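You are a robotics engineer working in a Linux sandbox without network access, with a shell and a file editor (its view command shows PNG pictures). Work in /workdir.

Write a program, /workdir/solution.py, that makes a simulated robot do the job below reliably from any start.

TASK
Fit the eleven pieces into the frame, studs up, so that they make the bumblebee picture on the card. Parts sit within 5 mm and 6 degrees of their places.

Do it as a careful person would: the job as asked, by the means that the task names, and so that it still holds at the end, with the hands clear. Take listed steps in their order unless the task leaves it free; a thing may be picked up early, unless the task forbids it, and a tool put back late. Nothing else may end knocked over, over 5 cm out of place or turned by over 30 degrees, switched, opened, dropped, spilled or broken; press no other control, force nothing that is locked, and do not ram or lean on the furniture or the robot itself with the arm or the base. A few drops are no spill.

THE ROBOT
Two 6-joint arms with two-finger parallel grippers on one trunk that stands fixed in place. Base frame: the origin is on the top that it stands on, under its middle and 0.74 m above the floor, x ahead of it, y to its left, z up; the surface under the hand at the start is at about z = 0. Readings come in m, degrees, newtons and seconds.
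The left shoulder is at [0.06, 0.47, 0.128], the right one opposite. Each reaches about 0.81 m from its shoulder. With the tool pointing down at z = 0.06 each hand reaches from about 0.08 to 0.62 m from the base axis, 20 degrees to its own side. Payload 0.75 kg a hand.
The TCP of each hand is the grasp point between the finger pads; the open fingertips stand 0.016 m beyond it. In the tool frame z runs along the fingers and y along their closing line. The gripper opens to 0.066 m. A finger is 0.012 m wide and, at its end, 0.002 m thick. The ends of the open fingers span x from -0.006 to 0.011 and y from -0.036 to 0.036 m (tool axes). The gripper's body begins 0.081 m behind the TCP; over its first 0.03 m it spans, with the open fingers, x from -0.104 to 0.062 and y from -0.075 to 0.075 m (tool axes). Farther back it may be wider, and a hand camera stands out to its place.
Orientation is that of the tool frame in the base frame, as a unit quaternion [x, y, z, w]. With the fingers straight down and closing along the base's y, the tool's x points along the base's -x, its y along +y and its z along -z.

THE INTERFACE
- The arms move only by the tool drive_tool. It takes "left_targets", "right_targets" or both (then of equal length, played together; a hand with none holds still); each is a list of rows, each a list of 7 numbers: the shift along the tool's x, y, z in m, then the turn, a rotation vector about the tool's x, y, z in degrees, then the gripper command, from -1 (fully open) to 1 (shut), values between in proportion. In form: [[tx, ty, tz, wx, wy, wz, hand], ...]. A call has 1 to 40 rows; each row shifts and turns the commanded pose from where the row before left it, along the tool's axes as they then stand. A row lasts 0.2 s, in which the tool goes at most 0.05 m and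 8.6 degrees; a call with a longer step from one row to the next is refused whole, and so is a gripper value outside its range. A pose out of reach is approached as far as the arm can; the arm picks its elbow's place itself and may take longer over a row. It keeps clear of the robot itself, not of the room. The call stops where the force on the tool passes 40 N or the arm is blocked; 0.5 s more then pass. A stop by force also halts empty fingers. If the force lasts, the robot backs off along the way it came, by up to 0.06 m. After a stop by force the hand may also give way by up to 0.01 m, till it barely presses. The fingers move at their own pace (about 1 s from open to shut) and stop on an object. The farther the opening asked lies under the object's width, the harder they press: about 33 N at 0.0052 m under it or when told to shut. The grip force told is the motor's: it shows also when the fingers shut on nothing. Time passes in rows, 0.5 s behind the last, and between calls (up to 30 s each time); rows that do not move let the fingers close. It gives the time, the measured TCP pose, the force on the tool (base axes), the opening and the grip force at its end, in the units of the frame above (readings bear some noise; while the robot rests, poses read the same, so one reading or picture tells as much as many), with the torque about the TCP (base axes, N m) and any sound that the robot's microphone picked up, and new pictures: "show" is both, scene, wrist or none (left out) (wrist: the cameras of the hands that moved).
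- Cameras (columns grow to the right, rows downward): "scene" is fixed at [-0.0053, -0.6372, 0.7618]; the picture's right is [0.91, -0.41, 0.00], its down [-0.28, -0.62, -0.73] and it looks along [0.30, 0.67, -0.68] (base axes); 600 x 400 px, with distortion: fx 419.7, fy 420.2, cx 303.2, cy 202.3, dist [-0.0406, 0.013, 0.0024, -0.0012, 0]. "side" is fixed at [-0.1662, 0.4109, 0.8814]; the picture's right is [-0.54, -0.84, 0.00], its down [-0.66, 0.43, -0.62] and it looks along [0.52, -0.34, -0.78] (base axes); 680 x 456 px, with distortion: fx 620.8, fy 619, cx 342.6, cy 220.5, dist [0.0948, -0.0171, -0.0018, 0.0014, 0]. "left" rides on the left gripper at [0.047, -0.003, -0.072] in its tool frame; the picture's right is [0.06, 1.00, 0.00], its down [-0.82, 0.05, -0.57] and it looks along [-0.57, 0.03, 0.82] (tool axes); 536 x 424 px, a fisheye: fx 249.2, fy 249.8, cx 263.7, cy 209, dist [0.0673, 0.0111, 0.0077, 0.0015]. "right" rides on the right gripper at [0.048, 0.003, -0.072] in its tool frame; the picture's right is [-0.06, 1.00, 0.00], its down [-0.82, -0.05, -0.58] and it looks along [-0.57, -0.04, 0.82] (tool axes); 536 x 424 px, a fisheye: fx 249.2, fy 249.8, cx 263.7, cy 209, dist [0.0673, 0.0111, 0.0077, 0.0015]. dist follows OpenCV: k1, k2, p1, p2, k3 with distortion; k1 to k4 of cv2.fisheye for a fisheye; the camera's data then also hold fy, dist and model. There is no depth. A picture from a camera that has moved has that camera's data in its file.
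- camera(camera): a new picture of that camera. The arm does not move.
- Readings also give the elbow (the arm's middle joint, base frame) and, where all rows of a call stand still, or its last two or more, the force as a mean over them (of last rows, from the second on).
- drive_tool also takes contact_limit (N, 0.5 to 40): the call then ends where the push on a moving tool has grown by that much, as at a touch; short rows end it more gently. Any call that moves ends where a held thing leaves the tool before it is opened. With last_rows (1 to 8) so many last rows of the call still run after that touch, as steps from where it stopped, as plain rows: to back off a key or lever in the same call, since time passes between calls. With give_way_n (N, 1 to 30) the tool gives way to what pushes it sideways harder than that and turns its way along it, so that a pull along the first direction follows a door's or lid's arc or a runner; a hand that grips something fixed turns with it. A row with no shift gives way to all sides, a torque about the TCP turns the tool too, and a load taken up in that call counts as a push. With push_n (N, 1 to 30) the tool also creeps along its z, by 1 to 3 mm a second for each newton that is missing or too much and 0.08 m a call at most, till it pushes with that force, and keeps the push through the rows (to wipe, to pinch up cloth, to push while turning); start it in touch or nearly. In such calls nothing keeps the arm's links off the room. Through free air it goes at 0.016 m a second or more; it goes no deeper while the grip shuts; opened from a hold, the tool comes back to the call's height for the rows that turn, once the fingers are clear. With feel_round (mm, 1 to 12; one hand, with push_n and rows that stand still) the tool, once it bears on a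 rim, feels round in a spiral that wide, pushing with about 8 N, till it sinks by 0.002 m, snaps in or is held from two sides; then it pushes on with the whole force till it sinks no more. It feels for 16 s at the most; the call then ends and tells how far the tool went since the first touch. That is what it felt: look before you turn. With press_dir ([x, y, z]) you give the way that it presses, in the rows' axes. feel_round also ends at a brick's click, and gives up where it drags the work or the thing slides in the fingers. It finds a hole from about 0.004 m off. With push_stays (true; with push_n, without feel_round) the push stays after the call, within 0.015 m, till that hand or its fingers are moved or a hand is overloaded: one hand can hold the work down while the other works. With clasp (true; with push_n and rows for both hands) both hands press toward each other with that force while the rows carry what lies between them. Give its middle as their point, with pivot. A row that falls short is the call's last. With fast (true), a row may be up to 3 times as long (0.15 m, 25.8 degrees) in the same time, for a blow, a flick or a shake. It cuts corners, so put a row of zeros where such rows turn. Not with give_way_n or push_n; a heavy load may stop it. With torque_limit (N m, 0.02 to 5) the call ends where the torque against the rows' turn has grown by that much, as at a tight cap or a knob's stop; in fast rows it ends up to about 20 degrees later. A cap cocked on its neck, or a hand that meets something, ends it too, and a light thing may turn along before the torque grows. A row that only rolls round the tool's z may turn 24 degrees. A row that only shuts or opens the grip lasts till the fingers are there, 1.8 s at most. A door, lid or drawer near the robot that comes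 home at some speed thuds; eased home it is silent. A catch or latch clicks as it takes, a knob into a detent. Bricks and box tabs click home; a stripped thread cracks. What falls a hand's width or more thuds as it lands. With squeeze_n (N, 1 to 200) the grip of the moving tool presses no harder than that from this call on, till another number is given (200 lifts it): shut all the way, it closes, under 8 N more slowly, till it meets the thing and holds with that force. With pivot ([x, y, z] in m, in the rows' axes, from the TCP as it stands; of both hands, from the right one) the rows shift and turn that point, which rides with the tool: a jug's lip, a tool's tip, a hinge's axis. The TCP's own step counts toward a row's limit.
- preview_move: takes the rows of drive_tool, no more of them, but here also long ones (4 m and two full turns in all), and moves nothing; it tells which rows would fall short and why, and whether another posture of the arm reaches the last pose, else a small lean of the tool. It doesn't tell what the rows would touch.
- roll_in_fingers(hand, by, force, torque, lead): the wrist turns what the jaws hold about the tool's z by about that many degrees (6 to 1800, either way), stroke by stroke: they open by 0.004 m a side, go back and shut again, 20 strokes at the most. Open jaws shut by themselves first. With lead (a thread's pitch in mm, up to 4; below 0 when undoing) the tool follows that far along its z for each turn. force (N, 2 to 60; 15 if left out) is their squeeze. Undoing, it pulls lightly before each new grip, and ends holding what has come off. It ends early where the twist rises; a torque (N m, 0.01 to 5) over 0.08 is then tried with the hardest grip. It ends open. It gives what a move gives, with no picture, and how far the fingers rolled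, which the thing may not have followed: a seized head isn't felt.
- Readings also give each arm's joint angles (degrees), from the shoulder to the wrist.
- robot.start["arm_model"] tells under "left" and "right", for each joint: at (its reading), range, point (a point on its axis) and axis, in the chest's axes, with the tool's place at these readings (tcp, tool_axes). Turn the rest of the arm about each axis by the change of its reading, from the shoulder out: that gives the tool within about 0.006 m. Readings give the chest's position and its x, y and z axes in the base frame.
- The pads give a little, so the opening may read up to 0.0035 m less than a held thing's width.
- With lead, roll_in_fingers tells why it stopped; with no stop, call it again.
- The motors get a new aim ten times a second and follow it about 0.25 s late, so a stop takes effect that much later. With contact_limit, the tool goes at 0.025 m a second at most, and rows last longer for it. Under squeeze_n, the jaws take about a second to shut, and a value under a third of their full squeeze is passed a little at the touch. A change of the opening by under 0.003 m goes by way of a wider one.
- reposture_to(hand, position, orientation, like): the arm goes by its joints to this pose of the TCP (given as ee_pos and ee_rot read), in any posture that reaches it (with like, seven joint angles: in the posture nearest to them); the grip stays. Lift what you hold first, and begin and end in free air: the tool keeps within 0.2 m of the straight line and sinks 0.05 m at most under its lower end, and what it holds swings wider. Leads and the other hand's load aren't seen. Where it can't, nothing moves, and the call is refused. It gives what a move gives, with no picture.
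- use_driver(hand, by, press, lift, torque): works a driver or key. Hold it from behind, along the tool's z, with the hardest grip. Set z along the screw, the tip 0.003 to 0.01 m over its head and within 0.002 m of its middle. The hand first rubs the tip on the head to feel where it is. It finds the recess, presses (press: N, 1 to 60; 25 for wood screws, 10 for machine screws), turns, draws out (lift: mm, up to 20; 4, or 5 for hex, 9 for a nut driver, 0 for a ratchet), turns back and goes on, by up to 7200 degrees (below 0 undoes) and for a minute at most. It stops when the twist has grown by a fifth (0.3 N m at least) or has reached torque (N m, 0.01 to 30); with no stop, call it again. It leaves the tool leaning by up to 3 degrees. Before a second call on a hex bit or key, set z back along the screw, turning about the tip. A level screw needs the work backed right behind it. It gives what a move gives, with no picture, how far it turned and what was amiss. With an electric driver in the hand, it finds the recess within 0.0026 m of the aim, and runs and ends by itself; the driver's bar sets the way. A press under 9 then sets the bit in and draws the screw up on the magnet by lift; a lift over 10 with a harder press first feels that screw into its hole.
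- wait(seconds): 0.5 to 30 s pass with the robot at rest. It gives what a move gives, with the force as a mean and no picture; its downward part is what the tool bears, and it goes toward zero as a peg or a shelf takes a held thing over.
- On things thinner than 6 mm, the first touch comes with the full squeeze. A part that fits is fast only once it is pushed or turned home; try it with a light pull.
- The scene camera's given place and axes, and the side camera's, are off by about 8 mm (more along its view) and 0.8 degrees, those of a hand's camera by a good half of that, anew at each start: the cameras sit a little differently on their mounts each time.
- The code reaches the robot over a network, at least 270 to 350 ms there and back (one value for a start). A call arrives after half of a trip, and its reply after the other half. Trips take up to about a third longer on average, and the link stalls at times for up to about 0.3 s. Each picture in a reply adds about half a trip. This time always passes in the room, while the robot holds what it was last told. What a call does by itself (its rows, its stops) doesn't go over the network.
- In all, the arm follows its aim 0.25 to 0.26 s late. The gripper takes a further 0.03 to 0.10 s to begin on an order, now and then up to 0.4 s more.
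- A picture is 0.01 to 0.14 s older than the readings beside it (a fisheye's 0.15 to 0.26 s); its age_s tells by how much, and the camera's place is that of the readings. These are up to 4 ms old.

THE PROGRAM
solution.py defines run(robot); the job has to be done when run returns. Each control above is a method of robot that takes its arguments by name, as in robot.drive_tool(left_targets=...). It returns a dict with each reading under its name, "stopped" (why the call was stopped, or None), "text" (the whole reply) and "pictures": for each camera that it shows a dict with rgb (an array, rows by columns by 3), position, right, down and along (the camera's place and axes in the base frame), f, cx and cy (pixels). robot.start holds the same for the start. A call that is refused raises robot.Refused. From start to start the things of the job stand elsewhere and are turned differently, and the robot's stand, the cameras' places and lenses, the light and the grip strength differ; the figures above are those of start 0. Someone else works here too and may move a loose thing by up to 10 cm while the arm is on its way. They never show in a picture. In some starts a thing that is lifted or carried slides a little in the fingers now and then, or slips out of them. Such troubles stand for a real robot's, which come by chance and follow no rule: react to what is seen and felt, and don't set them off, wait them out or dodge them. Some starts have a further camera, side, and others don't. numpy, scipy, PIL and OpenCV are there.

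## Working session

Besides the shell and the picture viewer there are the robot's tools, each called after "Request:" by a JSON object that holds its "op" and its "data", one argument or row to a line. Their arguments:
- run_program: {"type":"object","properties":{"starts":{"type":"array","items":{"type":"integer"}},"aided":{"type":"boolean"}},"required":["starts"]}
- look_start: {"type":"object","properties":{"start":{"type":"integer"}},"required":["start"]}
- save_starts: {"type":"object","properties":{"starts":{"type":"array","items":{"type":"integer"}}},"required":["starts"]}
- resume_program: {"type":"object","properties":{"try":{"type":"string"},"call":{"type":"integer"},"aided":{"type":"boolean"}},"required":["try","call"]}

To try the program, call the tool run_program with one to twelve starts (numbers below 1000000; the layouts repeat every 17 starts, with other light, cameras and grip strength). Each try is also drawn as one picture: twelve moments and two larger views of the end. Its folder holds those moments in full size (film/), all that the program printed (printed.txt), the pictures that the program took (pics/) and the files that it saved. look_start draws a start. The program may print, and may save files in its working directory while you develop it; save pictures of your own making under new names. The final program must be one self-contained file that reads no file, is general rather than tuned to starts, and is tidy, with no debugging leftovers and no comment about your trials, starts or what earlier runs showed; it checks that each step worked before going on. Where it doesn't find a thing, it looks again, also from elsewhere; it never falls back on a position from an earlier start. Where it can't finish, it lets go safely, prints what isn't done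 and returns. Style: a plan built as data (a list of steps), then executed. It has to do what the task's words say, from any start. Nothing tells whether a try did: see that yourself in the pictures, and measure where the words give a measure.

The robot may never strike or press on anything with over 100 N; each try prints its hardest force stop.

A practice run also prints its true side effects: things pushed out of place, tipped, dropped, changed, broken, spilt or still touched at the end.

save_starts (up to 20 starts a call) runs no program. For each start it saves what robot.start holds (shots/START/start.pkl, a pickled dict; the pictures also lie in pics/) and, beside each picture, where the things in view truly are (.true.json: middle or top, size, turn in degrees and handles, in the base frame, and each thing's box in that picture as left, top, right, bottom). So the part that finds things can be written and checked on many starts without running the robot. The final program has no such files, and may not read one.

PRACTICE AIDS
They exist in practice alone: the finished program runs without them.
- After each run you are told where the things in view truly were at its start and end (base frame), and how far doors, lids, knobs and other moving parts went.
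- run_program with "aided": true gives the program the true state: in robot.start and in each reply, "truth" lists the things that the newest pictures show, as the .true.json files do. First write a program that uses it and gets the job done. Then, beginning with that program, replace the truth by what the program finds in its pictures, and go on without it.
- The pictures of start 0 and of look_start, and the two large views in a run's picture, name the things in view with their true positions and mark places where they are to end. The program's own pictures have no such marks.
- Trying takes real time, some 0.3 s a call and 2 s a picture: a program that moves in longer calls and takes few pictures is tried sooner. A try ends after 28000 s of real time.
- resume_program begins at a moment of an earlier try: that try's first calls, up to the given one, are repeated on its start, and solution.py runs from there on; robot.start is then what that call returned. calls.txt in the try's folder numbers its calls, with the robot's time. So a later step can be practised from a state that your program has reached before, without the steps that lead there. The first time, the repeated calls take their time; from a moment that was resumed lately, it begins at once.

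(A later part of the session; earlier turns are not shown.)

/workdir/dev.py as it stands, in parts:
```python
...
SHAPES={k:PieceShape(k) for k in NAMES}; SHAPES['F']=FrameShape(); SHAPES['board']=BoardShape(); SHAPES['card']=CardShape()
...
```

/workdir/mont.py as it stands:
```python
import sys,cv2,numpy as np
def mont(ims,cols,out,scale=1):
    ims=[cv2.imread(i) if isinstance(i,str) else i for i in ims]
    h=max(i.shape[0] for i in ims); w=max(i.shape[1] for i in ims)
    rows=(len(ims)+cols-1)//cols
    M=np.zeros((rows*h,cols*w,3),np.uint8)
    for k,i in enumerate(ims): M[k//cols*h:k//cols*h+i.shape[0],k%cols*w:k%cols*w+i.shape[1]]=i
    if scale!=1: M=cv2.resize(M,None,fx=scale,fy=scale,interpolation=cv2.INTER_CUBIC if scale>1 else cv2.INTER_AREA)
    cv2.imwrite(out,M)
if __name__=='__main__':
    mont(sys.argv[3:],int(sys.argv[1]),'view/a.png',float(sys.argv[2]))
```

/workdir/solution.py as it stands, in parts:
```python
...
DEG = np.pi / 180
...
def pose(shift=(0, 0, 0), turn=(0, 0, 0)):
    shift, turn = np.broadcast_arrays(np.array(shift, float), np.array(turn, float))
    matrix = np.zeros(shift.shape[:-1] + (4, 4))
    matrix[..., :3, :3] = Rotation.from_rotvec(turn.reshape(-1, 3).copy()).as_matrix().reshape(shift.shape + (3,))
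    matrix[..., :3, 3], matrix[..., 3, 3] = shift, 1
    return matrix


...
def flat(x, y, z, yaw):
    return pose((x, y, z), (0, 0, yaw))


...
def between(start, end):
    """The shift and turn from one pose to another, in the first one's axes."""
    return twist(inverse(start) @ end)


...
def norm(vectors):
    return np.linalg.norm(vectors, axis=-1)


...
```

Request:
{"op": "run_program", "data": {
  "starts": [312,313,314,315,316,317,318,319,320,321,322,323],
  "aided": false
}}

```text
start 312: the program ran to its end; ended at 812 s after 420 calls; force stops 0; side effects: none; picture: runs/026_start312/film.png
truly, at the start (base frame, m): mosaic frame middle [0.4, -0.007, 0.018], turned -92.0 degrees; hooked mosaic piece middle [0.424, 0.349, 0.018], turned 19.0 degrees; chunky mosaic piece middle [0.268, -0.189, 0.018], turned -125.0 degrees; square mosaic piece middle [0.243, 0.318, 0.018], turned -74.0 degrees; large corner mosaic piece middle [0.449, -0.342, 0.018], turned 164.0 degrees; long stepped mosaic piece middle [0.242, -0.318, 0.018], turned -90.0 degrees; pronged mosaic piece middle [0.333, 0.217, 0.018], turned 70.0 degrees; straight mosaic piece middle [0.092, -0.182, 0.009], turned -100.0 degrees; short stepped mosaic piece middle [0.319, -0.285, 0.018], turned 127.0 degrees; small corner mosaic piece middle [0.103, 0.186, 0.009], turned -166.0 degrees; branched mosaic piece middle [0.448, 0.235, 0.018], turned -9.0 degrees; notched mosaic piece middle [0.227, 0.452, 0.009], turned -150.0 degrees; grey project board middle [0.347, 0.002, 0.007], turned -90.0 degrees; picture card middle [0.626, 0.003, 0.133], turned -90.0 degrees; red t-shirt middle [0.315, 0.699, 0.024], its own corners (two of the hem, then the upper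 outer ends) [[0.345, 0.706, 0.001], [0.323, 0.718, 0.001], [0.266, 0.676, 0.001], [0.331, 0.779, 0.007]], the middle of its top edge [0.316, 0.638, 0.01], 23% lying open
truly, at the end (base frame, m): mosaic frame middle [0.4, -0.007, 0.018], turned -92.0 degrees; hooked mosaic piece middle [0.437, 0.063, 0.026], turned -92.0 degrees; chunky mosaic piece middle [0.436, 0.039, 0.026], turned -91.0 degrees; square mosaic piece middle [0.447, -0.008, 0.026], turned -92.0 degrees; large corner mosaic piece middle [0.434, -0.068, 0.026], turned -91.0 degrees; long stepped mosaic piece middle [0.422, -0.032, 0.026], turned -92.0 degrees; pronged mosaic piece middle [0.386, -0.079, 0.026], turned -91.0 degrees; straight mosaic piece middle [0.388, 0.04, 0.026], turned -92.0 degrees; short stepped mosaic piece middle [0.375, -0.019, 0.026], turned -92.0 degrees; small corner mosaic piece middle [0.354, 0.064, 0.026], turned -92.0 degrees; branched mosaic piece middle [0.353, 0.017, 0.026], turned -92.0 degrees; notched mosaic piece middle [0.351, -0.067, 0.026], turned -92.0 degrees; red t-shirt middle [0.315, 0.699, 0.024], its own corners (two of the hem, then the upper outer ends) [[0.345, 0.706, 0.001], [0.323, 0.718, 0.001], [0.266, 0.676, 0.001], [0.331, 0.779, 0.007]], the middle of its top edge [0.316, 0.638, 0.01], 23% lying open; teal t-shirt middle [0.072, 0.708, 0.028], its own corners (two of the hem, then the upper outer ends) [[0.037, 0.747, 0.002], [0.097, 0.733, 0.002], [0.113, 0.773, 0.011], [0.006, 0.686, 0.001]], the middle of its top edge [0.098, 0.652, 0.015], 20% lying open
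Trouble: the left arm did not get there: stopped in row 6 (left hand): the held thing left the tool; the commanded pose is now the measured one.
Trouble: the left arm did not get there: stopped in row 12 (left hand): the held thing left the tool; the commanded pose is now the measured one.
All eleven pieces lie in their places.

start 313: the program ran to its end; ended at 687 s after 335 calls; force stops 0; side effects: none; picture: runs/026_start313/film.png
truly, at the start (base frame, m): mosaic frame middle [0.265, 0.005, 0.018], turned -90.0 degrees; hooked mosaic piece middle [0.479, 0.397, 0.009], turned 119.0 degrees; chunky mosaic piece middle [0.149, -0.179, 0.018], turned 54.0 degrees; square mosaic piece middle [0.129, 0.261, 0.018], turned -123.0 degrees; large corner mosaic piece middle [0.345, -0.32, 0.018], turned -90.0 degrees; long stepped mosaic piece middle [0.333, -0.459, 0.009], turned 17.0 degrees; pronged mosaic piece middle [0.245, 0.195, 0.018], turned -180.0 degrees; straight mosaic piece middle [0.217, -0.332, 0.018], turned -142.0 degrees; short stepped mosaic piece middle [0.236, -0.239, 0.018], turned -81.0 degrees; small corner mosaic piece middle [0.339, 0.23, 0.018], turned 107.0 degrees; branched mosaic piece middle [0.245, 0.325, 0.018], turned -90.0 degrees; notched mosaic piece middle [0.162, 0.332, 0.018], turned 177.0 degrees; red t-shirt middle [0.215, 0.699, 0.024], its own corners (two of the hem, then the upper outer ends) [[0.245, 0.706, 0.001], [0.223, 0.718, 0.001], [0.166, 0.675, 0.001], [0.231, 0.779, 0.007]], the middle of its top edge [0.216, 0.638, 0.01], 23% lying open
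truly, at the end (base frame, m): mosaic frame middle [0.265, 0.005, 0.018], turned -90.0 degrees; hooked mosaic piece middle [0.299, 0.076, 0.026], turned -90.0 degrees; chunky mosaic piece middle [0.3, 0.052, 0.026], turned -90.0 degrees; square mosaic piece middle [0.312, 0.005, 0.026], turned -90.0 degrees; large corner mosaic piece middle [0.3, -0.054, 0.026], turned -90.0 degrees; long stepped mosaic piece middle [0.288, -0.019, 0.026], turned -90.0 degrees; pronged mosaic piece middle [0.252, -0.066, 0.026], turned -90.0 degrees; straight mosaic piece middle [0.252, 0.053, 0.026], turned -89.0 degrees; short stepped mosaic piece middle [0.241, -0.007, 0.026], turned -90.0 degrees; small corner mosaic piece middle [0.216, 0.076, 0.026], turned -89.0 degrees; branched mosaic piece middle [0.217, 0.028, 0.026], turned -89.0 degrees; notched mosaic piece middle [0.217, -0.055, 0.026], turned -90.0 degrees; red t-shirt middle [0.215, 0.699, 0.024], its own corners (two of the hem, then the upper outer ends) [[0.245, 0.706, 0.001], [0.223, 0.718, 0.001], [0.166, 0.675, 0.001], [0.231, 0.779, 0.007]], the middle of its top edge [0.216, 0.638, 0.01], 23% lying open; teal t-shirt middle [-0.028, 0.708, 0.028], its own corners (two of the hem, then the upper outer ends) [[-0.063, 0.746, 0.002], [-0.003, 0.733, 0.002], [0.014, 0.773, 0.011], [-0.094, 0.686, 0.001]], the middle of its top edge [-0.002, 0.652, 0.015], 20% lying open
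Trouble: the hooked piece does not show.
All eleven pieces lie in their places.

start 314: the program ran to its end; ended at 659 s after 337 calls; force stops 0; side effects: none; picture: runs/026_start314/film.png
truly, at the start (base frame, m): mosaic frame middle [0.304, 0.01, 0.018], turned 167.0 degrees; hooked mosaic piece middle [0.383, 0.295, 0.018], turned -114.0 degrees; chunky mosaic piece middle [0.047, -0.141, 0.009], turned 40.0 degrees; square mosaic piece middle [0.108, -0.045, 0.009], turned -6.0 degrees; large corner mosaic piece middle [0.489, -0.416, 0.009], turned 118.0 degrees; long stepped mosaic piece middle [0.1, -0.328, 0.009], turned -136.0 degrees; pronged mosaic piece middle [0.18, 0.242, 0.018], turned -80.0 degrees; straight mosaic piece middle [0.243, -0.156, 0.018], turned 11.0 degrees; short stepped mosaic piece middle [0.299, -0.297, 0.018], turned -94.0 degrees; small corner mosaic piece middle [0.4, 0.19, 0.018], turned 0.0 degrees; branched mosaic piece middle [0.28, 0.342, 0.018], turned -67.0 degrees; notched mosaic piece middle [0.073, 0.281, 0.009], turned 5.0 degrees; grey project board middle [0.295, 0.005, 0.007], turned -90.0 degrees; picture card middle [0.58, 0.005, 0.133], turned -90.0 degrees
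truly, at the end (base frame, m): mosaic frame middle [0.304, 0.01, 0.018], turned 167.0 degrees; hooked mosaic piece middle [0.365, -0.039, 0.026], turned 167.0 degrees; chunky mosaic piece middle [0.342, -0.034, 0.026], turned 167.0 degrees; square mosaic piece middle [0.293, -0.035, 0.026], turned 167.0 degrees; large corner mosaic piece middle [0.238, -0.011, 0.026], turned 167.0 degrees; long stepped mosaic piece middle [0.275, -0.007, 0.026], turned 167.0 degrees; pronged mosaic piece middle [0.237, 0.038, 0.026], turned 167.0 degrees; straight mosaic piece middle [0.353, 0.013, 0.026], turned 167.0 degrees; short stepped mosaic piece middle [0.297, 0.037, 0.026], turned 168.0 degrees; small corner mosaic piece middle [0.384, 0.042, 0.026], turned 167.0 degrees; branched mosaic piece middle [0.337, 0.052, 0.026], turned 167.0 degrees; notched mosaic piece middle [0.256, 0.071, 0.026], turned 167.0 degrees; red t-shirt middle [0.265, 0.699, 0.024], its own corners (two of the hem, then the upper outer ends) [[0.295, 0.706, 0.001], [0.273, 0.718, 0.001], [0.216, 0.675, 0.001], [0.281, 0.779, 0.007]], the middle of its top edge [0.266, 0.638, 0.01], 23% lying open; teal t-shirt middle [0.022, 0.708, 0.028], its own corners (two of the hem, then the upper outer ends) [[-0.013, 0.746, 0.002], [0.047, 0.733, 0.002], [0.064, 0.773, 0.011], [-0.044, 0.686, 0.001]], the middle of its top edge [0.048, 0.652, 0.015], 20% lying open
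All eleven pieces lie in their places.

start 315: the program ran to its end; ended at 669 s after 353 calls; force stops 0; side effects: none; picture: runs/026_start315/film.png
truly, at the start (base frame, m): mosaic frame middle [0.315, 0.005, 0.018], turned -90.0 degrees; hooked mosaic piece middle [0.317, 0.325, 0.018], turned 15.0 degrees; chunky mosaic piece middle [0.271, -0.161, 0.018], turned 91.0 degrees; square mosaic piece middle [0.174, 0.208, 0.018], turned -126.0 degrees; large corner mosaic piece middle [0.395, -0.32, 0.018], turned -90.0 degrees; long stepped mosaic piece middle [0.029, -0.157, 0.009], turned 64.0 degrees; pronged mosaic piece middle [0.326, 0.188, 0.018], turned 143.0 degrees; straight mosaic piece middle [0.382, -0.205, 0.018], turned 64.0 degrees; short stepped mosaic piece middle [0.277, -0.275, 0.018], turned -91.0 degrees; small corner mosaic piece middle [0.42, 0.27, 0.018], turned -167.0 degrees; branched mosaic piece middle [0.173, 0.066, 0.018], turned -78.0 degrees; notched mosaic piece middle [0.204, 0.296, 0.018], turned 174.0 degrees; grey project board middle [0.295, 0.005, 0.007], turned -90.0 degrees; picture card middle [0.572, 0.011, 0.133], turned -89.0 degrees
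truly, at the end (base frame, m): mosaic frame middle [0.315, 0.005, 0.018], turned -90.0 degrees; hooked mosaic piece middle [0.35, 0.075, 0.026], turned -91.0 degrees; chunky mosaic piece middle [0.35, 0.052, 0.026], turned -90.0 degrees; square mosaic piece middle [0.362, 0.005, 0.026], turned -90.0 degrees; large corner mosaic piece middle [0.35, -0.055, 0.026], turned -90.0 degrees; long stepped mosaic piece middle [0.338, -0.019, 0.026], turned -90.0 degrees; pronged mosaic piece middle [0.303, -0.067, 0.026], turned -90.0 degrees; straight mosaic piece middle [0.302, 0.052, 0.026], turned -90.0 degrees; short stepped mosaic piece middle [0.291, -0.007, 0.026], turned -90.0 degrees; small corner mosaic piece middle [0.267, 0.075, 0.026], turned -90.0 degrees; branched mosaic piece middle [0.267, 0.028, 0.026], turned -90.0 degrees; notched mosaic piece middle [0.267, -0.056, 0.026], turned -89.0 degrees; red t-shirt middle [0.265, 0.699, 0.024], its own corners (two of the hem, then the upper outer ends) [[0.295, 0.706, 0.001], [0.273, 0.718, 0.001], [0.216, 0.675, 0.001], [0.281, 0.779, 0.007]], the middle of its top edge [0.266, 0.638, 0.01], 23% lying open
All eleven pieces lie in their places.

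start 316: the program ran to its end; ended at 885 s after 420 calls; force stops 0; side effects: none; picture: runs/026_start316/film.png
truly, at the start (base frame, m): mosaic frame middle [0.307, 0.061, 0.018], turned -96.0 degrees; hooked mosaic piece middle [0.45, 0.38, 0.018], turned 0.0 degrees; chunky mosaic piece middle [0.073, -0.25, 0.009], turned 149.0 degrees; square mosaic piece middle [0.235, 0.289, 0.018], turned -85.0 degrees; large corner mosaic piece middle [0.655, -0.242, 0.009], turned 106.0 degrees; long stepped mosaic piece middle [0.24, -0.265, 0.018], turned -90.0 degrees; pronged mosaic piece middle [0.345, 0.245, 0.018], turned 180.0 degrees; straight mosaic piece middle [0.463, 0.042, 0.018], turned -63.0 degrees; short stepped mosaic piece middle [0.338, -0.235, 0.018], turned 138.0 degrees; small corner mosaic piece middle [0.461, 0.267, 0.018], turned -23.0 degrees; branched mosaic piece middle [0.556, 0.389, 0.009], turned 74.0 degrees; notched mosaic piece middle [0.363, 0.378, 0.018], turned 133.0 degrees; red t-shirt middle [0.315, 0.749, 0.024], its own corners (two of the hem, then the upper outer ends) [[0.345, 0.756, 0.001], [0.323, 0.768, 0.001], [0.266, 0.725, 0.001], [0.331, 0.829, 0.007]], the middle of its top edge [0.316, 0.688, 0.01], 23% lying open; grey project board middle [0.345, 0.055, 0.007], turned -90.0 degrees
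truly, at the end (base frame, m): mosaic frame middle [0.307, 0.061, 0.018], turned -96.0 degrees; hooked mosaic piece middle [0.35, 0.129, 0.026], turned -96.0 degrees; chunky mosaic piece middle [0.348, 0.105, 0.026], turned -96.0 degrees; square mosaic piece middle [0.353, 0.056, 0.026], turned -96.0 degrees; large corner mosaic piece middle [0.336, -0.002, 0.026], turned -96.0 degrees; long stepped mosaic piece middle [0.327, 0.035, 0.026], turned -96.0 degrees; pronged mosaic piece middle [0.287, -0.009, 0.026], turned -96.0 degrees; straight mosaic piece middle [0.3, 0.109, 0.026], turned -96.0 degrees; short stepped mosaic piece middle [0.281, 0.051, 0.026], turned -96.0 degrees; small corner mosaic piece middle [0.267, 0.136, 0.026], turned -96.0 degrees; branched mosaic piece middle [0.262, 0.089, 0.026], turned -96.0 degrees; notched mosaic piece middle [0.253, 0.006, 0.026], turned -96.0 degrees; red t-shirt middle [0.315, 0.749, 0.024], its own corners (two of the hem, then the upper outer ends) [[0.345, 0.756, 0.001], [0.323, 0.768, 0.001], [0.266, 0.725, 0.001], [0.331, 0.829, 0.007]], the middle of its top edge [0.316, 0.688, 0.01], 23% lying open; teal t-shirt middle [0.072, 0.758, 0.028], its own corners (two of the hem, then the upper outer ends) [[0.037, 0.796, 0.002], [0.097, 0.783, 0.002], [0.114, 0.823, 0.011], [0.006, 0.736, 0.001]], the middle of its top edge [0.098, 0.702, 0.015], 20% lying open
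Trouble: the right arm did not get there: stopped in row 10 (right hand): the held thing left the tool; the commanded pose is now the measured one.
Trouble: the left arm did not get there: stopped in row 9 (left hand): the held thing left the tool; the commanded pose is now the measured one.
All eleven pieces lie in their places.

start 317: the program ran to its end; ended at 611 s after 320 calls; force stops 0; side effects: none; picture: runs/026_start317/film.png
truly, at the start (base frame, m): mosaic frame middle [0.303, -0.009, 0.018], turned -93.0 degrees; hooked mosaic piece middle [0.425, 0.299, 0.018], turned 43.0 degrees; chunky mosaic piece middle [0.444, -0.058, 0.018], turned 158.0 degrees; square mosaic piece middle [0.122, 0.027, 0.009], turned 15.0 degrees; large corner mosaic piece middle [0.388, -0.286, 0.018], turned -28.0 degrees; long stepped mosaic piece middle [0.251, -0.245, 0.018], turned -173.0 degrees; pronged mosaic piece middle [0.317, 0.218, 0.018], turned -78.0 degrees; straight mosaic piece middle [0.568, -0.302, 0.009], turned 90.0 degrees; short stepped mosaic piece middle [0.118, -0.17, 0.009], turned -5.0 degrees; small corner mosaic piece middle [0.414, 0.208, 0.018], turned -148.0 degrees; branched mosaic piece middle [0.544, 0.334, 0.009], turned -110.0 degrees; notched mosaic piece middle [0.264, 0.339, 0.018], turned 135.0 degrees; grey project board middle [0.345, 0.005, 0.007], turned -90.0 degrees; picture card middle [0.63, 0.005, 0.133], turned -90.0 degrees; red t-shirt middle [0.315, 0.699, 0.024], its own corners (two of the hem, then the upper outer ends) [[0.345, 0.706, 0.001], [0.323, 0.718, 0.001], [0.266, 0.675, 0.001], [0.331, 0.779, 0.007]], the middle of its top edge [0.316, 0.638, 0.01], 23% lying open
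truly, at the end (base frame, m): mosaic frame middle [0.303, -0.009, 0.018], turned -93.0 degrees; hooked mosaic piece middle [0.343, 0.06, 0.026], turned -93.0 degrees; chunky mosaic piece middle [0.341, 0.036, 0.026], turned -93.0 degrees; square mosaic piece middle [0.349, -0.012, 0.026], turned -93.0 degrees; large corner mosaic piece middle [0.334, -0.071, 0.026], turned -93.0 degrees; long stepped mosaic piece middle [0.325, -0.035, 0.026], turned -93.0 degrees; pronged mosaic piece middle [0.286, -0.08, 0.026], turned -93.0 degrees; straight mosaic piece middle [0.293, 0.039, 0.026], turned -93.0 degrees; short stepped mosaic piece middle [0.278, -0.02, 0.026], turned -93.0 degrees; small corner mosaic piece middle [0.259, 0.064, 0.026], turned -93.0 degrees; branched mosaic piece middle [0.256, 0.016, 0.026], turned -93.0 degrees; notched mosaic piece middle [0.252, -0.067, 0.026], turned -93.0 degrees; red t-shirt middle [0.315, 0.699, 0.024], its own corners (two of the hem, then the upper outer ends) [[0.345, 0.706, 0.001], [0.323, 0.718, 0.001], [0.266, 0.675, 0.001], [0.331, 0.779, 0.007]], the middle of its top edge [0.316, 0.638, 0.01], 23% lying open; teal t-shirt middle [0.072, 0.708, 0.028], its own corners (two of the hem, then the upper outer ends) [[0.037, 0.746, 0.002], [0.097, 0.733, 0.002], [0.114, 0.773, 0.011], [0.006, 0.686, 0.001]], the middle of its top edge [0.098, 0.652, 0.015], 20% lying open
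All eleven pieces lie in their places.

start 318: the program ran to its end; ended at 704 s after 355 calls; force stops 0; side effects: none; picture: runs/026_start318/film.png
truly, at the start (base frame, m): mosaic frame middle [0.338, 0.038, 0.018], turned 7.0 degrees; hooked mosaic piece middle [0.431, 0.314, 0.018], turned 174.0 degrees; chunky mosaic piece middle [0.114, -0.158, 0.009], turned 54.0 degrees; square mosaic piece middle [0.248, 0.208, 0.018], turned -113.0 degrees; large corner mosaic piece middle [0.417, -0.288, 0.018], turned -77.0 degrees; long stepped mosaic piece middle [0.257, -0.199, 0.018], turned 101.0 degrees; pronged mosaic piece middle [0.361, 0.217, 0.018], turned 20.0 degrees; straight mosaic piece middle [0.319, -0.318, 0.018], turned -45.0 degrees; short stepped mosaic piece middle [0.33, -0.206, 0.018], turned -87.0 degrees; small corner mosaic piece middle [0.533, 0.362, 0.009], turned -78.0 degrees; branched mosaic piece middle [0.329, 0.347, 0.018], turned 89.0 degrees; notched mosaic piece middle [0.094, 0.323, 0.009], turned 91.0 degrees; grey project board middle [0.345, 0.005, 0.007], turned -90.0 degrees; picture card middle [0.621, -0.02, 0.133], turned -91.0 degrees; red t-shirt middle [0.315, 0.699, 0.024], its own corners (two of the hem, then the upper outer ends) [[0.345, 0.706, 0.001], [0.323, 0.718, 0.001], [0.266, 0.676, 0.001], [0.331, 0.779, 0.007]], the middle of its top edge [0.316, 0.638, 0.01], 23% lying open
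truly, at the end (base frame, m): mosaic frame middle [0.338, 0.038, 0.018], turned 7.0 degrees; hooked mosaic piece middle [0.264, 0.063, 0.026], turned 8.0 degrees; chunky mosaic piece middle [0.287, 0.067, 0.026], turned 8.0 degrees; square mosaic piece middle [0.333, 0.084, 0.026], turned 7.0 degrees; large corner mosaic piece middle [0.393, 0.08, 0.026], turned 7.0 degrees; long stepped mosaic piece middle [0.36, 0.063, 0.026], turned 7.0 degrees; pronged mosaic piece middle [0.411, 0.034, 0.026], turned 7.0 degrees; straight mosaic piece middle [0.292, 0.019, 0.026], turned 8.0 degrees; short stepped mosaic piece middle [0.353, 0.015, 0.026], turned 7.0 degrees; small corner mosaic piece middle [0.274, -0.019, 0.026], turned 8.0 degrees; branched mosaic piece middle [0.321, -0.013, 0.026], turned 7.0 degrees; notched mosaic piece middle [0.403, -0.002, 0.026], turned 7.0 degrees; red t-shirt middle [0.315, 0.699, 0.024], its own corners (two of the hem, then the upper outer ends) [[0.345, 0.706, 0.001], [0.323, 0.718, 0.001], [0.266, 0.676, 0.001], [0.331, 0.779, 0.007]], the middle of its top edge [0.316, 0.638, 0.01], 23% lying open; teal t-shirt middle [0.072, 0.708, 0.028], its own corners (two of the hem, then the upper outer ends) [[0.037, 0.747, 0.002], [0.097, 0.733, 0.002], [0.113, 0.773, 0.011], [0.006, 0.686, 0.001]], the middle of its top edge [0.098, 0.652, 0.015], 20% lying open
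All eleven pieces lie in their places.

start 319: the program ran to its end; ended at 686 s after 359 calls; force stops 0; side effects: none; picture: runs/026_start319/film.png
truly, at the start (base frame, m): mosaic frame middle [0.328, -0.006, 0.018], turned 82.0 degrees; hooked mosaic piece middle [0.414, 0.18, 0.018], turned 6.0 degrees; chunky mosaic piece middle [0.09, -0.158, 0.009], turned 34.0 degrees; square mosaic piece middle [0.107, 0.22, 0.009], turned 147.0 degrees; large corner mosaic piece middle [0.461, -0.484, 0.009], turned 94.0 degrees; long stepped mosaic piece middle [0.43, -0.303, 0.018], turned 134.0 degrees; pronged mosaic piece middle [0.266, 0.187, 0.018], turned -60.0 degrees; straight mosaic piece middle [0.249, -0.205, 0.018], turned -152.0 degrees; short stepped mosaic piece middle [0.312, -0.336, 0.018], turned 140.0 degrees; small corner mosaic piece middle [0.52, 0.428, 0.009], turned -80.0 degrees; branched mosaic piece middle [0.36, 0.285, 0.018], turned -5.0 degrees; notched mosaic piece middle [0.232, 0.3, 0.018], turned -61.0 degrees; red t-shirt middle [0.315, 0.699, 0.024], its own corners (two of the hem, then the upper outer ends) [[0.345, 0.706, 0.001], [0.323, 0.718, 0.001], [0.266, 0.675, 0.001], [0.331, 0.779, 0.007]], the middle of its top edge [0.316, 0.638, 0.01], 23% lying open
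truly, at the end (base frame, m): mosaic frame middle [0.328, -0.006, 0.018], turned 82.0 degrees; hooked mosaic piece middle [0.284, -0.071, 0.026], turned 82.0 degrees; chunky mosaic piece middle [0.287, -0.048, 0.026], turned 82.0 degrees; square mosaic piece middle [0.281, 0.001, 0.026], turned 82.0 degrees; large corner mosaic piece middle [0.301, 0.059, 0.026], turned 82.0 degrees; long stepped mosaic piece middle [0.308, 0.021, 0.026], turned 82.0 degrees; pronged mosaic piece middle [0.35, 0.063, 0.026], turned 82.0 degrees; straight mosaic piece middle [0.334, -0.054, 0.026], turned 83.0 degrees; short stepped mosaic piece middle [0.353, 0.003, 0.026], turned 82.0 degrees; small corner mosaic piece middle [0.366, -0.082, 0.026], turned 83.0 degrees; branched mosaic piece middle [0.372, -0.035, 0.026], turned 83.0 degrees; notched mosaic piece middle [0.384, 0.048, 0.026], turned 83.0 degrees; red t-shirt middle [0.315, 0.699, 0.024], its own corners (two of the hem, then the upper outer ends) [[0.345, 0.706, 0.001], [0.323, 0.718, 0.001], [0.266, 0.675, 0.001], [0.331, 0.779, 0.007]], the middle of its top edge [0.316, 0.638, 0.01], 23% lying open; teal t-shirt middle [0.072, 0.708, 0.028], its own corners (two of the hem, then the upper outer ends) [[0.037, 0.746, 0.002], [0.097, 0.733, 0.002], [0.114, 0.773, 0.011], [0.006, 0.686, 0.001]], the middle of its top edge [0.098, 0.652, 0.015], 20% lying open
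Trouble: the chunky piece is not where it was seen before.
All eleven pieces lie in their places.

start 320: the program ran to its end; ended at 761 s after 375 calls; force stops 0; side effects: none; picture: runs/026_start320/film.png
truly, at the start (base frame, m): mosaic frame middle [0.404, 0.034, 0.018], turned -88.0 degrees; hooked mosaic piece middle [0.506, 0.461, 0.009], turned 123.0 degrees; chunky mosaic piece middle [0.126, -0.186, 0.009], turned -153.0 degrees; square mosaic piece middle [0.454, 0.35, 0.018], turned 62.0 degrees; large corner mosaic piece middle [0.386, -0.311, 0.018], turned -124.0 degrees; long stepped mosaic piece middle [0.599, -0.34, 0.009], turned -132.0 degrees; pronged mosaic piece middle [0.351, 0.332, 0.018], turned -11.0 degrees; straight mosaic piece middle [0.452, -0.129, 0.018], turned -151.0 degrees; short stepped mosaic piece middle [0.241, -0.325, 0.018], turned 8.0 degrees; small corner mosaic piece middle [0.248, 0.082, 0.018], turned 179.0 degrees; branched mosaic piece middle [0.241, 0.25, 0.018], turned -171.0 degrees; notched mosaic piece middle [0.24, 0.33, 0.018], turned 90.0 degrees; grey project board middle [0.345, 0.005, 0.007], turned -90.0 degrees; picture card middle [0.627, 0.014, 0.133], turned -89.0 degrees; red t-shirt middle [0.315, 0.699, 0.024], its own corners (two of the hem, then the upper outer ends) [[0.345, 0.706, 0.001], [0.323, 0.718, 0.001], [0.266, 0.676, 0.001], [0.331, 0.779, 0.007]], the middle of its top edge [0.316, 0.638, 0.01], 23% lying open
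truly, at the end (base frame, m): mosaic frame middle [0.404, 0.034, 0.018], turned -88.0 degrees; hooked mosaic piece middle [0.436, 0.106, 0.026], turned -88.0 degrees; chunky mosaic piece middle [0.437, 0.082, 0.026], turned -88.0 degrees; square mosaic piece middle [0.451, 0.035, 0.026], turned -88.0 degrees; large corner mosaic piece middle [0.441, -0.024, 0.026], turned -88.0 degrees; long stepped mosaic piece middle [0.428, 0.011, 0.026], turned -88.0 degrees; pronged mosaic piece middle [0.394, -0.038, 0.026], turned -88.0 degrees; straight mosaic piece middle [0.39, 0.081, 0.026], turned -88.0 degrees; short stepped mosaic piece middle [0.381, 0.021, 0.026], turned -88.0 degrees; small corner mosaic piece middle [0.353, 0.103, 0.026], turned -88.0 degrees; branched mosaic piece middle [0.355, 0.055, 0.026], turned -88.0 degrees; notched mosaic piece middle [0.358, -0.028, 0.026], turned -88.0 degrees; red t-shirt middle [0.315, 0.699, 0.024], its own corners (two of the hem, then the upper outer ends) [[0.345, 0.706, 0.001], [0.323, 0.718, 0.001], [0.266, 0.676, 0.001], [0.331, 0.779, 0.007]], the middle of its top edge [0.316, 0.638, 0.01], 23% lying open; teal t-shirt middle [0.072, 0.708, 0.028], its own corners (two of the hem, then the upper outer ends) [[0.037, 0.747, 0.002], [0.097, 0.733, 0.002], [0.113, 0.773, 0.011], [0.006, 0.686, 0.001]], the middle of its top edge [0.098, 0.652, 0.015], 20% lying open
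All eleven pieces lie in their places.

start 321: the program ran to its end; ended at 776 s after 372 calls; force stops 0; side effects: none; picture: runs/026_start321/film.png
truly, at the start (base frame, m): mosaic frame middle [0.375, 0.021, 0.018], turned 94.0 degrees; hooked mosaic piece middle [0.436, 0.263, 0.018], turned 3.0 degrees; chunky mosaic piece middle [0.149, 0.058, 0.009], turned -1.0 degrees; square mosaic piece middle [0.219, 0.054, 0.018], turned -179.0 degrees; large corner mosaic piece middle [0.582, -0.348, 0.009], turned 160.0 degrees; long stepped mosaic piece middle [0.25, -0.338, 0.018], turned 112.0 degrees; pronged mosaic piece middle [0.345, 0.195, 0.018], turned 180.0 degrees; straight mosaic piece middle [0.441, -0.238, 0.018], turned 164.0 degrees; short stepped mosaic piece middle [0.354, -0.227, 0.018], turned -89.0 degrees; small corner mosaic piece middle [0.525, 0.284, 0.009], turned -140.0 degrees; branched mosaic piece middle [0.306, 0.34, 0.018], turned -55.0 degrees; notched mosaic piece middle [0.244, 0.208, 0.018], turned 4.0 degrees; grey project board middle [0.345, 0.005, 0.007], turned -90.0 degrees; picture card middle [0.63, 0.005, 0.133], turned -90.0 degrees; red t-shirt middle [0.315, 0.699, 0.024], its own corners (two of the hem, then the upper outer ends) [[0.345, 0.706, 0.001], [0.323, 0.718, 0.001], [0.266, 0.675, 0.001], [0.331, 0.779, 0.007]], the middle of its top edge [0.316, 0.638, 0.01], 23% lying open
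truly, at the end (base frame, m): mosaic frame middle [0.375, 0.021, 0.018], turned 94.0 degrees; hooked mosaic piece middle [0.344, -0.051, 0.026], turned 94.0 degrees; chunky mosaic piece middle [0.343, -0.028, 0.026], turned 94.0 degrees; square mosaic piece middle [0.328, 0.019, 0.026], turned 94.0 degrees; large corner mosaic piece middle [0.336, 0.079, 0.026], turned 94.0 degrees; long stepped mosaic piece middle [0.35, 0.044, 0.026], turned 94.0 degrees; pronged mosaic piece middle [0.383, 0.094, 0.026], turned 94.0 degrees; straight mosaic piece middle [0.391, -0.025, 0.026], turned 94.0 degrees; short stepped mosaic piece middle [0.398, 0.035, 0.026], turned 94.0 degrees; small corner mosaic piece middle [0.428, -0.046, 0.026], turned 94.0 degrees; branched mosaic piece middle [0.425, 0.002, 0.026], turned 94.0 degrees; notched mosaic piece middle [0.419, 0.085, 0.026], turned 94.0 degrees; red t-shirt middle [0.315, 0.699, 0.024], its own corners (two of the hem, then the upper outer ends) [[0.345, 0.706, 0.001], [0.323, 0.718, 0.001], [0.266, 0.675, 0.001], [0.331, 0.779, 0.007]], the middle of its top edge [0.316, 0.638, 0.01], 23% lying open; teal t-shirt middle [0.072, 0.708, 0.028], its own corners (two of the hem, then the upper outer ends) [[0.037, 0.746, 0.002], [0.097, 0.733, 0.002], [0.114, 0.773, 0.011], [0.006, 0.686, 0.001]], the middle of its top edge [0.098, 0.652, 0.015], 20% lying open
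Trouble: the branched piece is not where it was seen before.
All eleven pieces lie in their places.

start 322: the program ran to its end; ended at 798 s after 393 calls; force stops 0; side effects: none; picture: runs/026_start322/film.png
truly, at the start (base frame, m): mosaic frame middle [0.37, -0.034, 0.018], turned 6.0 degrees; hooked mosaic piece middle [0.462, 0.276, 0.018], turned 93.0 degrees; chunky mosaic piece middle [0.344, -0.308, 0.018], turned -72.0 degrees; square mosaic piece middle [0.223, 0.309, 0.018], turned -102.0 degrees; large corner mosaic piece middle [0.267, -0.204, 0.018], turned 85.0 degrees; long stepped mosaic piece middle [0.119, -0.145, 0.009], turned 79.0 degrees; pronged mosaic piece middle [0.083, 0.183, 0.009], turned -18.0 degrees; straight mosaic piece middle [0.422, -0.21, 0.018], turned 33.0 degrees; short stepped mosaic piece middle [0.666, -0.244, 0.009], turned 0.0 degrees; small corner mosaic piece middle [0.419, 0.194, 0.018], turned -3.0 degrees; branched mosaic piece middle [0.323, 0.342, 0.018], turned 5.0 degrees; notched mosaic piece middle [0.133, 0.318, 0.009], turned 178.0 degrees; red t-shirt middle [0.315, 0.699, 0.024], its own corners (two of the hem, then the upper outer ends) [[0.345, 0.706, 0.001], [0.323, 0.718, 0.001], [0.266, 0.675, 0.001], [0.331, 0.779, 0.007]], the middle of its top edge [0.316, 0.638, 0.01], 23% lying open
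truly, at the end (base frame, m): mosaic frame middle [0.37, -0.034, 0.018], turned 6.0 degrees; hooked mosaic piece middle [0.296, -0.007, 0.026], turned 6.0 degrees; chunky mosaic piece middle [0.32, -0.005, 0.026], turned 6.0 degrees; square mosaic piece middle [0.365, 0.013, 0.026], turned 6.0 degrees; large corner mosaic piece middle [0.425, 0.006, 0.026], turned 6.0 degrees; long stepped mosaic piece middle [0.392, -0.009, 0.026], turned 6.0 degrees; pronged mosaic piece middle [0.442, -0.04, 0.026], turned 6.0 degrees; straight mosaic piece middle [0.325, -0.052, 0.026], turned 6.0 degrees; short stepped mosaic piece middle [0.385, -0.057, 0.026], turned 6.0 degrees; small corner mosaic piece middle [0.304, -0.089, 0.026], turned 6.0 degrees; branched mosaic piece middle [0.352, -0.084, 0.026], turned 6.0 degrees; notched mosaic piece middle [0.435, -0.076, 0.026], turned 6.0 degrees; red t-shirt middle [0.315, 0.699, 0.024], its own corners (two of the hem, then the upper outer ends) [[0.345, 0.706, 0.001], [0.323, 0.718, 0.001], [0.266, 0.675, 0.001], [0.331, 0.779, 0.007]], the middle of its top edge [0.316, 0.638, 0.01], 23% lying open; teal t-shirt middle [0.072, 0.708, 0.028], its own corners (two of the hem, then the upper outer ends) [[0.037, 0.746, 0.002], [0.097, 0.733, 0.002], [0.114, 0.773, 0.011], [0.006, 0.686, 0.001]], the middle of its top edge [0.098, 0.652, 0.015], 20% lying open
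Trouble: the short stepped piece is not where it was seen before.
All eleven pieces lie in their places.

start 323: the program ran to its end; ended at 725 s after 358 calls; force stops 0; side effects: none; picture: runs/026_start323/film.png
truly, at the start (base frame, m): mosaic frame middle [0.365, 0.005, 0.018], turned -90.0 degrees; hooked mosaic piece middle [0.226, 0.236, 0.018], turned 14.0 degrees; chunky mosaic piece middle [0.357, -0.158, 0.018], turned -91.0 degrees; square mosaic piece middle [0.221, 0.091, 0.018], turned -86.0 degrees; large corner mosaic piece middle [0.445, -0.32, 0.018], turned -90.0 degrees; long stepped mosaic piece middle [0.298, -0.328, 0.018], turned 23.0 degrees; pronged mosaic piece middle [0.311, 0.236, 0.018], turned -25.0 degrees; straight mosaic piece middle [0.241, -0.184, 0.018], turned 115.0 degrees; short stepped mosaic piece middle [0.154, -0.125, 0.009], turned 27.0 degrees; small corner mosaic piece middle [0.429, 0.357, 0.018], turned -172.0 degrees; branched mosaic piece middle [0.435, 0.193, 0.018], turned 11.0 degrees; notched mosaic piece middle [0.326, 0.347, 0.018], turned 66.0 degrees; grey project board middle [0.345, 0.005, 0.007], turned -90.0 degrees; picture card middle [0.623, 0.024, 0.133], turned -89.0 degrees; red t-shirt middle [0.315, 0.699, 0.024], its own corners (two of the hem, then the upper outer ends) [[0.345, 0.706, 0.001], [0.323, 0.718, 0.001], [0.266, 0.675, 0.001], [0.331, 0.779, 0.007]], the middle of its top edge [0.316, 0.638, 0.01], 23% lying open
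truly, at the end (base frame, m): mosaic frame middle [0.365, 0.005, 0.018], turned -90.0 degrees; hooked mosaic piece middle [0.399, 0.076, 0.026], turned -90.0 degrees; chunky mosaic piece middle [0.4, 0.052, 0.026], turned -90.0 degrees; square mosaic piece middle [0.412, 0.005, 0.026], turned -90.0 degrees; large corner mosaic piece middle [0.399, -0.055, 0.026], turned -90.0 degrees; long stepped mosaic piece middle [0.388, -0.019, 0.026], turned -90.0 degrees; pronged mosaic piece middle [0.352, -0.067, 0.026], turned -90.0 degrees; straight mosaic piece middle [0.352, 0.052, 0.026], turned -90.0 degrees; short stepped mosaic piece middle [0.34, -0.008, 0.026], turned -90.0 degrees; small corner mosaic piece middle [0.317, 0.075, 0.026], turned -90.0 degrees; branched mosaic piece middle [0.317, 0.027, 0.026], turned -90.0 degrees; notched mosaic piece middle [0.317, -0.056, 0.026], turned -90.0 degrees; red t-shirt middle [0.315, 0.699, 0.024], its own corners (two of the hem, then the upper outer ends) [[0.345, 0.706, 0.001], [0.323, 0.718, 0.001], [0.266, 0.675, 0.001], [0.331, 0.779, 0.007]], the middle of its top edge [0.316, 0.638, 0.01], 23% lying open; teal t-shirt middle [0.072, 0.708, 0.028], its own corners (two of the hem, then the upper outer ends) [[0.037, 0.746, 0.002], [0.097, 0.733, 0.002], [0.114, 0.773, 0.011], [0.006, 0.686, 0.001]], the middle of its top edge [0.098, 0.652, 0.015], 20% lying open
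All eleven pieces lie in their places.
```

```bash
cd /workdir && export OMP_NUM_THREADS=1 OPENBLAS_NUM_THREADS=1 && cmp solution.py old/solution_026.py && echo "solution.py = the program of run 026" && ls runs/026_start312 runs/026_start312/film && cat > t46.py <<'E'
from dev import *
# true end poses as told by run 026: frame, then H C S L G P T O M B N (x, y in mm, yaw)
D='''312 400 -7 -92 437 63 -92 436 39 -91 447 -8 -92 434 -68 -91 422 -32 -92 386 -79 -91 388 40 -92 375 -19 -92 354 64 -92 353 17 -92 351 -67 -92
313 265 5 -90 299 76 -90 300 52 -90 312 5 -90 300 -54 -90 288 -19 -90 252 -66 -90 252 53 -89 241 -7 -90 216 76 -89 217 28 -89 217 -55 -90
314 304 10 167 365 -39 167 342 -34 167 293 -35 167 238 -11 167 275 -7 167 237 38 167 353 13 167 297 37 168 384 42 167 337 52 167 256 71 167
315 315 5 -90 350 75 -91 350 52 -90 362 5 -90 350 -55 -90 338 -19 -90 303 -67 -90 302 52 -90 291 -7 -90 267 75 -90 267 28 -90 267 -56 -89
316 307 61 -96 350 129 -96 348 105 -96 353 56 -96 336 -2 -96 327 35 -96 287 -9 -96 300 109 -96 281 51 -96 267 136 -96 262 89 -96 253 6 -96
317 303 -9 -93 343 60 -93 341 36 -93 349 -12 -93 334 -71 -93 325 -35 -93 286 -80 -93 293 39 -93 278 -20 -93 259 64 -93 256 16 -93 252 -67 -93
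318 338 38 7 264 63 8 287 67 8 333 84 7 393 80 7 360 63 7 411 34 7 292 19 8 353 15 7 274 -19 8 321 -13 7 403 -2 7
319 328 -6 82 284 -71 82 287 -48 82 281 1 82 301 59 82 308 21 82 350 63 82 334 -54 83 353 3 82 366 -82 83 372 -35 83 384 48 83
320 404 34 -88 436 106 -88 437 82 -88 451 35 -88 441 -24 -88 428 11 -88 394 -38 -88 390 81 -88 381 21 -88 353 103 -88 355 55 -88 358 -28 -88
321 375 21 94 344 -51 94 343 -28 94 328 19 94 336 79 94 350 44 94 383 94 94 391 -25 94 398 35 94 428 -46 94 425 2 94 419 85 94
322 370 -34 6 296 -7 6 320 -5 6 365 13 6 425 6 6 392 -9 6 442 -40 6 325 -52 6 385 -57 6 304 -89 6 352 -84 6 435 -76 6
323 365 5 -90 399 76 -90 400 52 -90 412 5 -90 399 -55 -90 388 -19 -90 352 -67 -90 352 52 -90 340 -8 -90 317 75 -90 317 27 -90 317 -56 -90'''
for l in D.split('\n'):
    v=np.array(l.split(),float); P=[flat(x,y,0,w*DEG) for x,y,w in v[1:].reshape(-1,3)]
    O=np.array([between(P[0]@pose(SHAPES[k].home),p) for k,p in zip('HCSLGPTOMBN',P[1:])])
    print(int(v[0]),len(O),'pieces, worst shift %.1f mm, turn %.0f deg'%(norm(O[:,:2]).max(),np.abs(O[:,5]).max()/DEG))
E
python t46.py; grep -H Trouble runs/026_*/printed.txt | cut -c1-170
```

```text
solution.py = the program of run 026
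runs/026_start312:
calls.txt
film
film.png
pics
printed.txt
solution.py

runs/026_start312/film:
00_0s.png
01_27s.png
02_79s.png
03_105s.png
04_137s.png
05_194s.png
06_241s.png
07_344s.png
08_429s.png
09_538s.png
10_746s.png
11_812s.png
312 11 pieces, worst shift 2.7 mm, turn 1 deg
313 11 pieces, worst shift 2.2 mm, turn 1 deg
314 11 pieces, worst shift 2.5 mm, turn 1 deg
315 11 pieces, worst shift 2.2 mm, turn 1 deg
316 11 pieces, worst shift 1.7 mm, turn 0 deg
317 11 pieces, worst shift 2.0 mm, turn 0 deg
318 11 pieces, worst shift 2.7 mm, turn 1 deg
319 11 pieces, worst shift 2.1 mm, turn 1 deg
320 11 pieces, worst shift 1.9 mm, turn 0 deg
321 11 pieces, worst shift 2.3 mm, turn 0 deg
322 11 pieces, worst shift 2.3 mm, turn 0 deg
323 11 pieces, worst shift 2.2 mm, turn 0 deg
runs/026_start312/printed.txt:Trouble: the left arm did not get there: stopped in row 6 (left hand): the held thing left the tool; the commanded pose is now the measured 
runs/026_start312/printed.txt:Trouble: the left arm did not get there: stopped in row 12 (left hand): the held thing left the tool; the commanded pose is now the measured
runs/026_start313/printed.txt:Trouble: the hooked piece does not show.
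runs/026_start316/printed.txt:Trouble: the right arm did not get there: stopped in row 10 (right hand): the held thing left the tool; the commanded pose is now the measur
runs/026_start316/printed.txt:Trouble: the left arm did not get there: stopped in row 9 (left hand): the held thing left the tool; the commanded pose is now the measured 
runs/026_start319/printed.txt:Trouble: the chunky piece is not where it was seen before.
runs/026_start321/printed.txt:Trouble: the branched piece is not where it was seen before.
runs/026_start322/printed.txt:Trouble: the short stepped piece is not where it was seen before.
```

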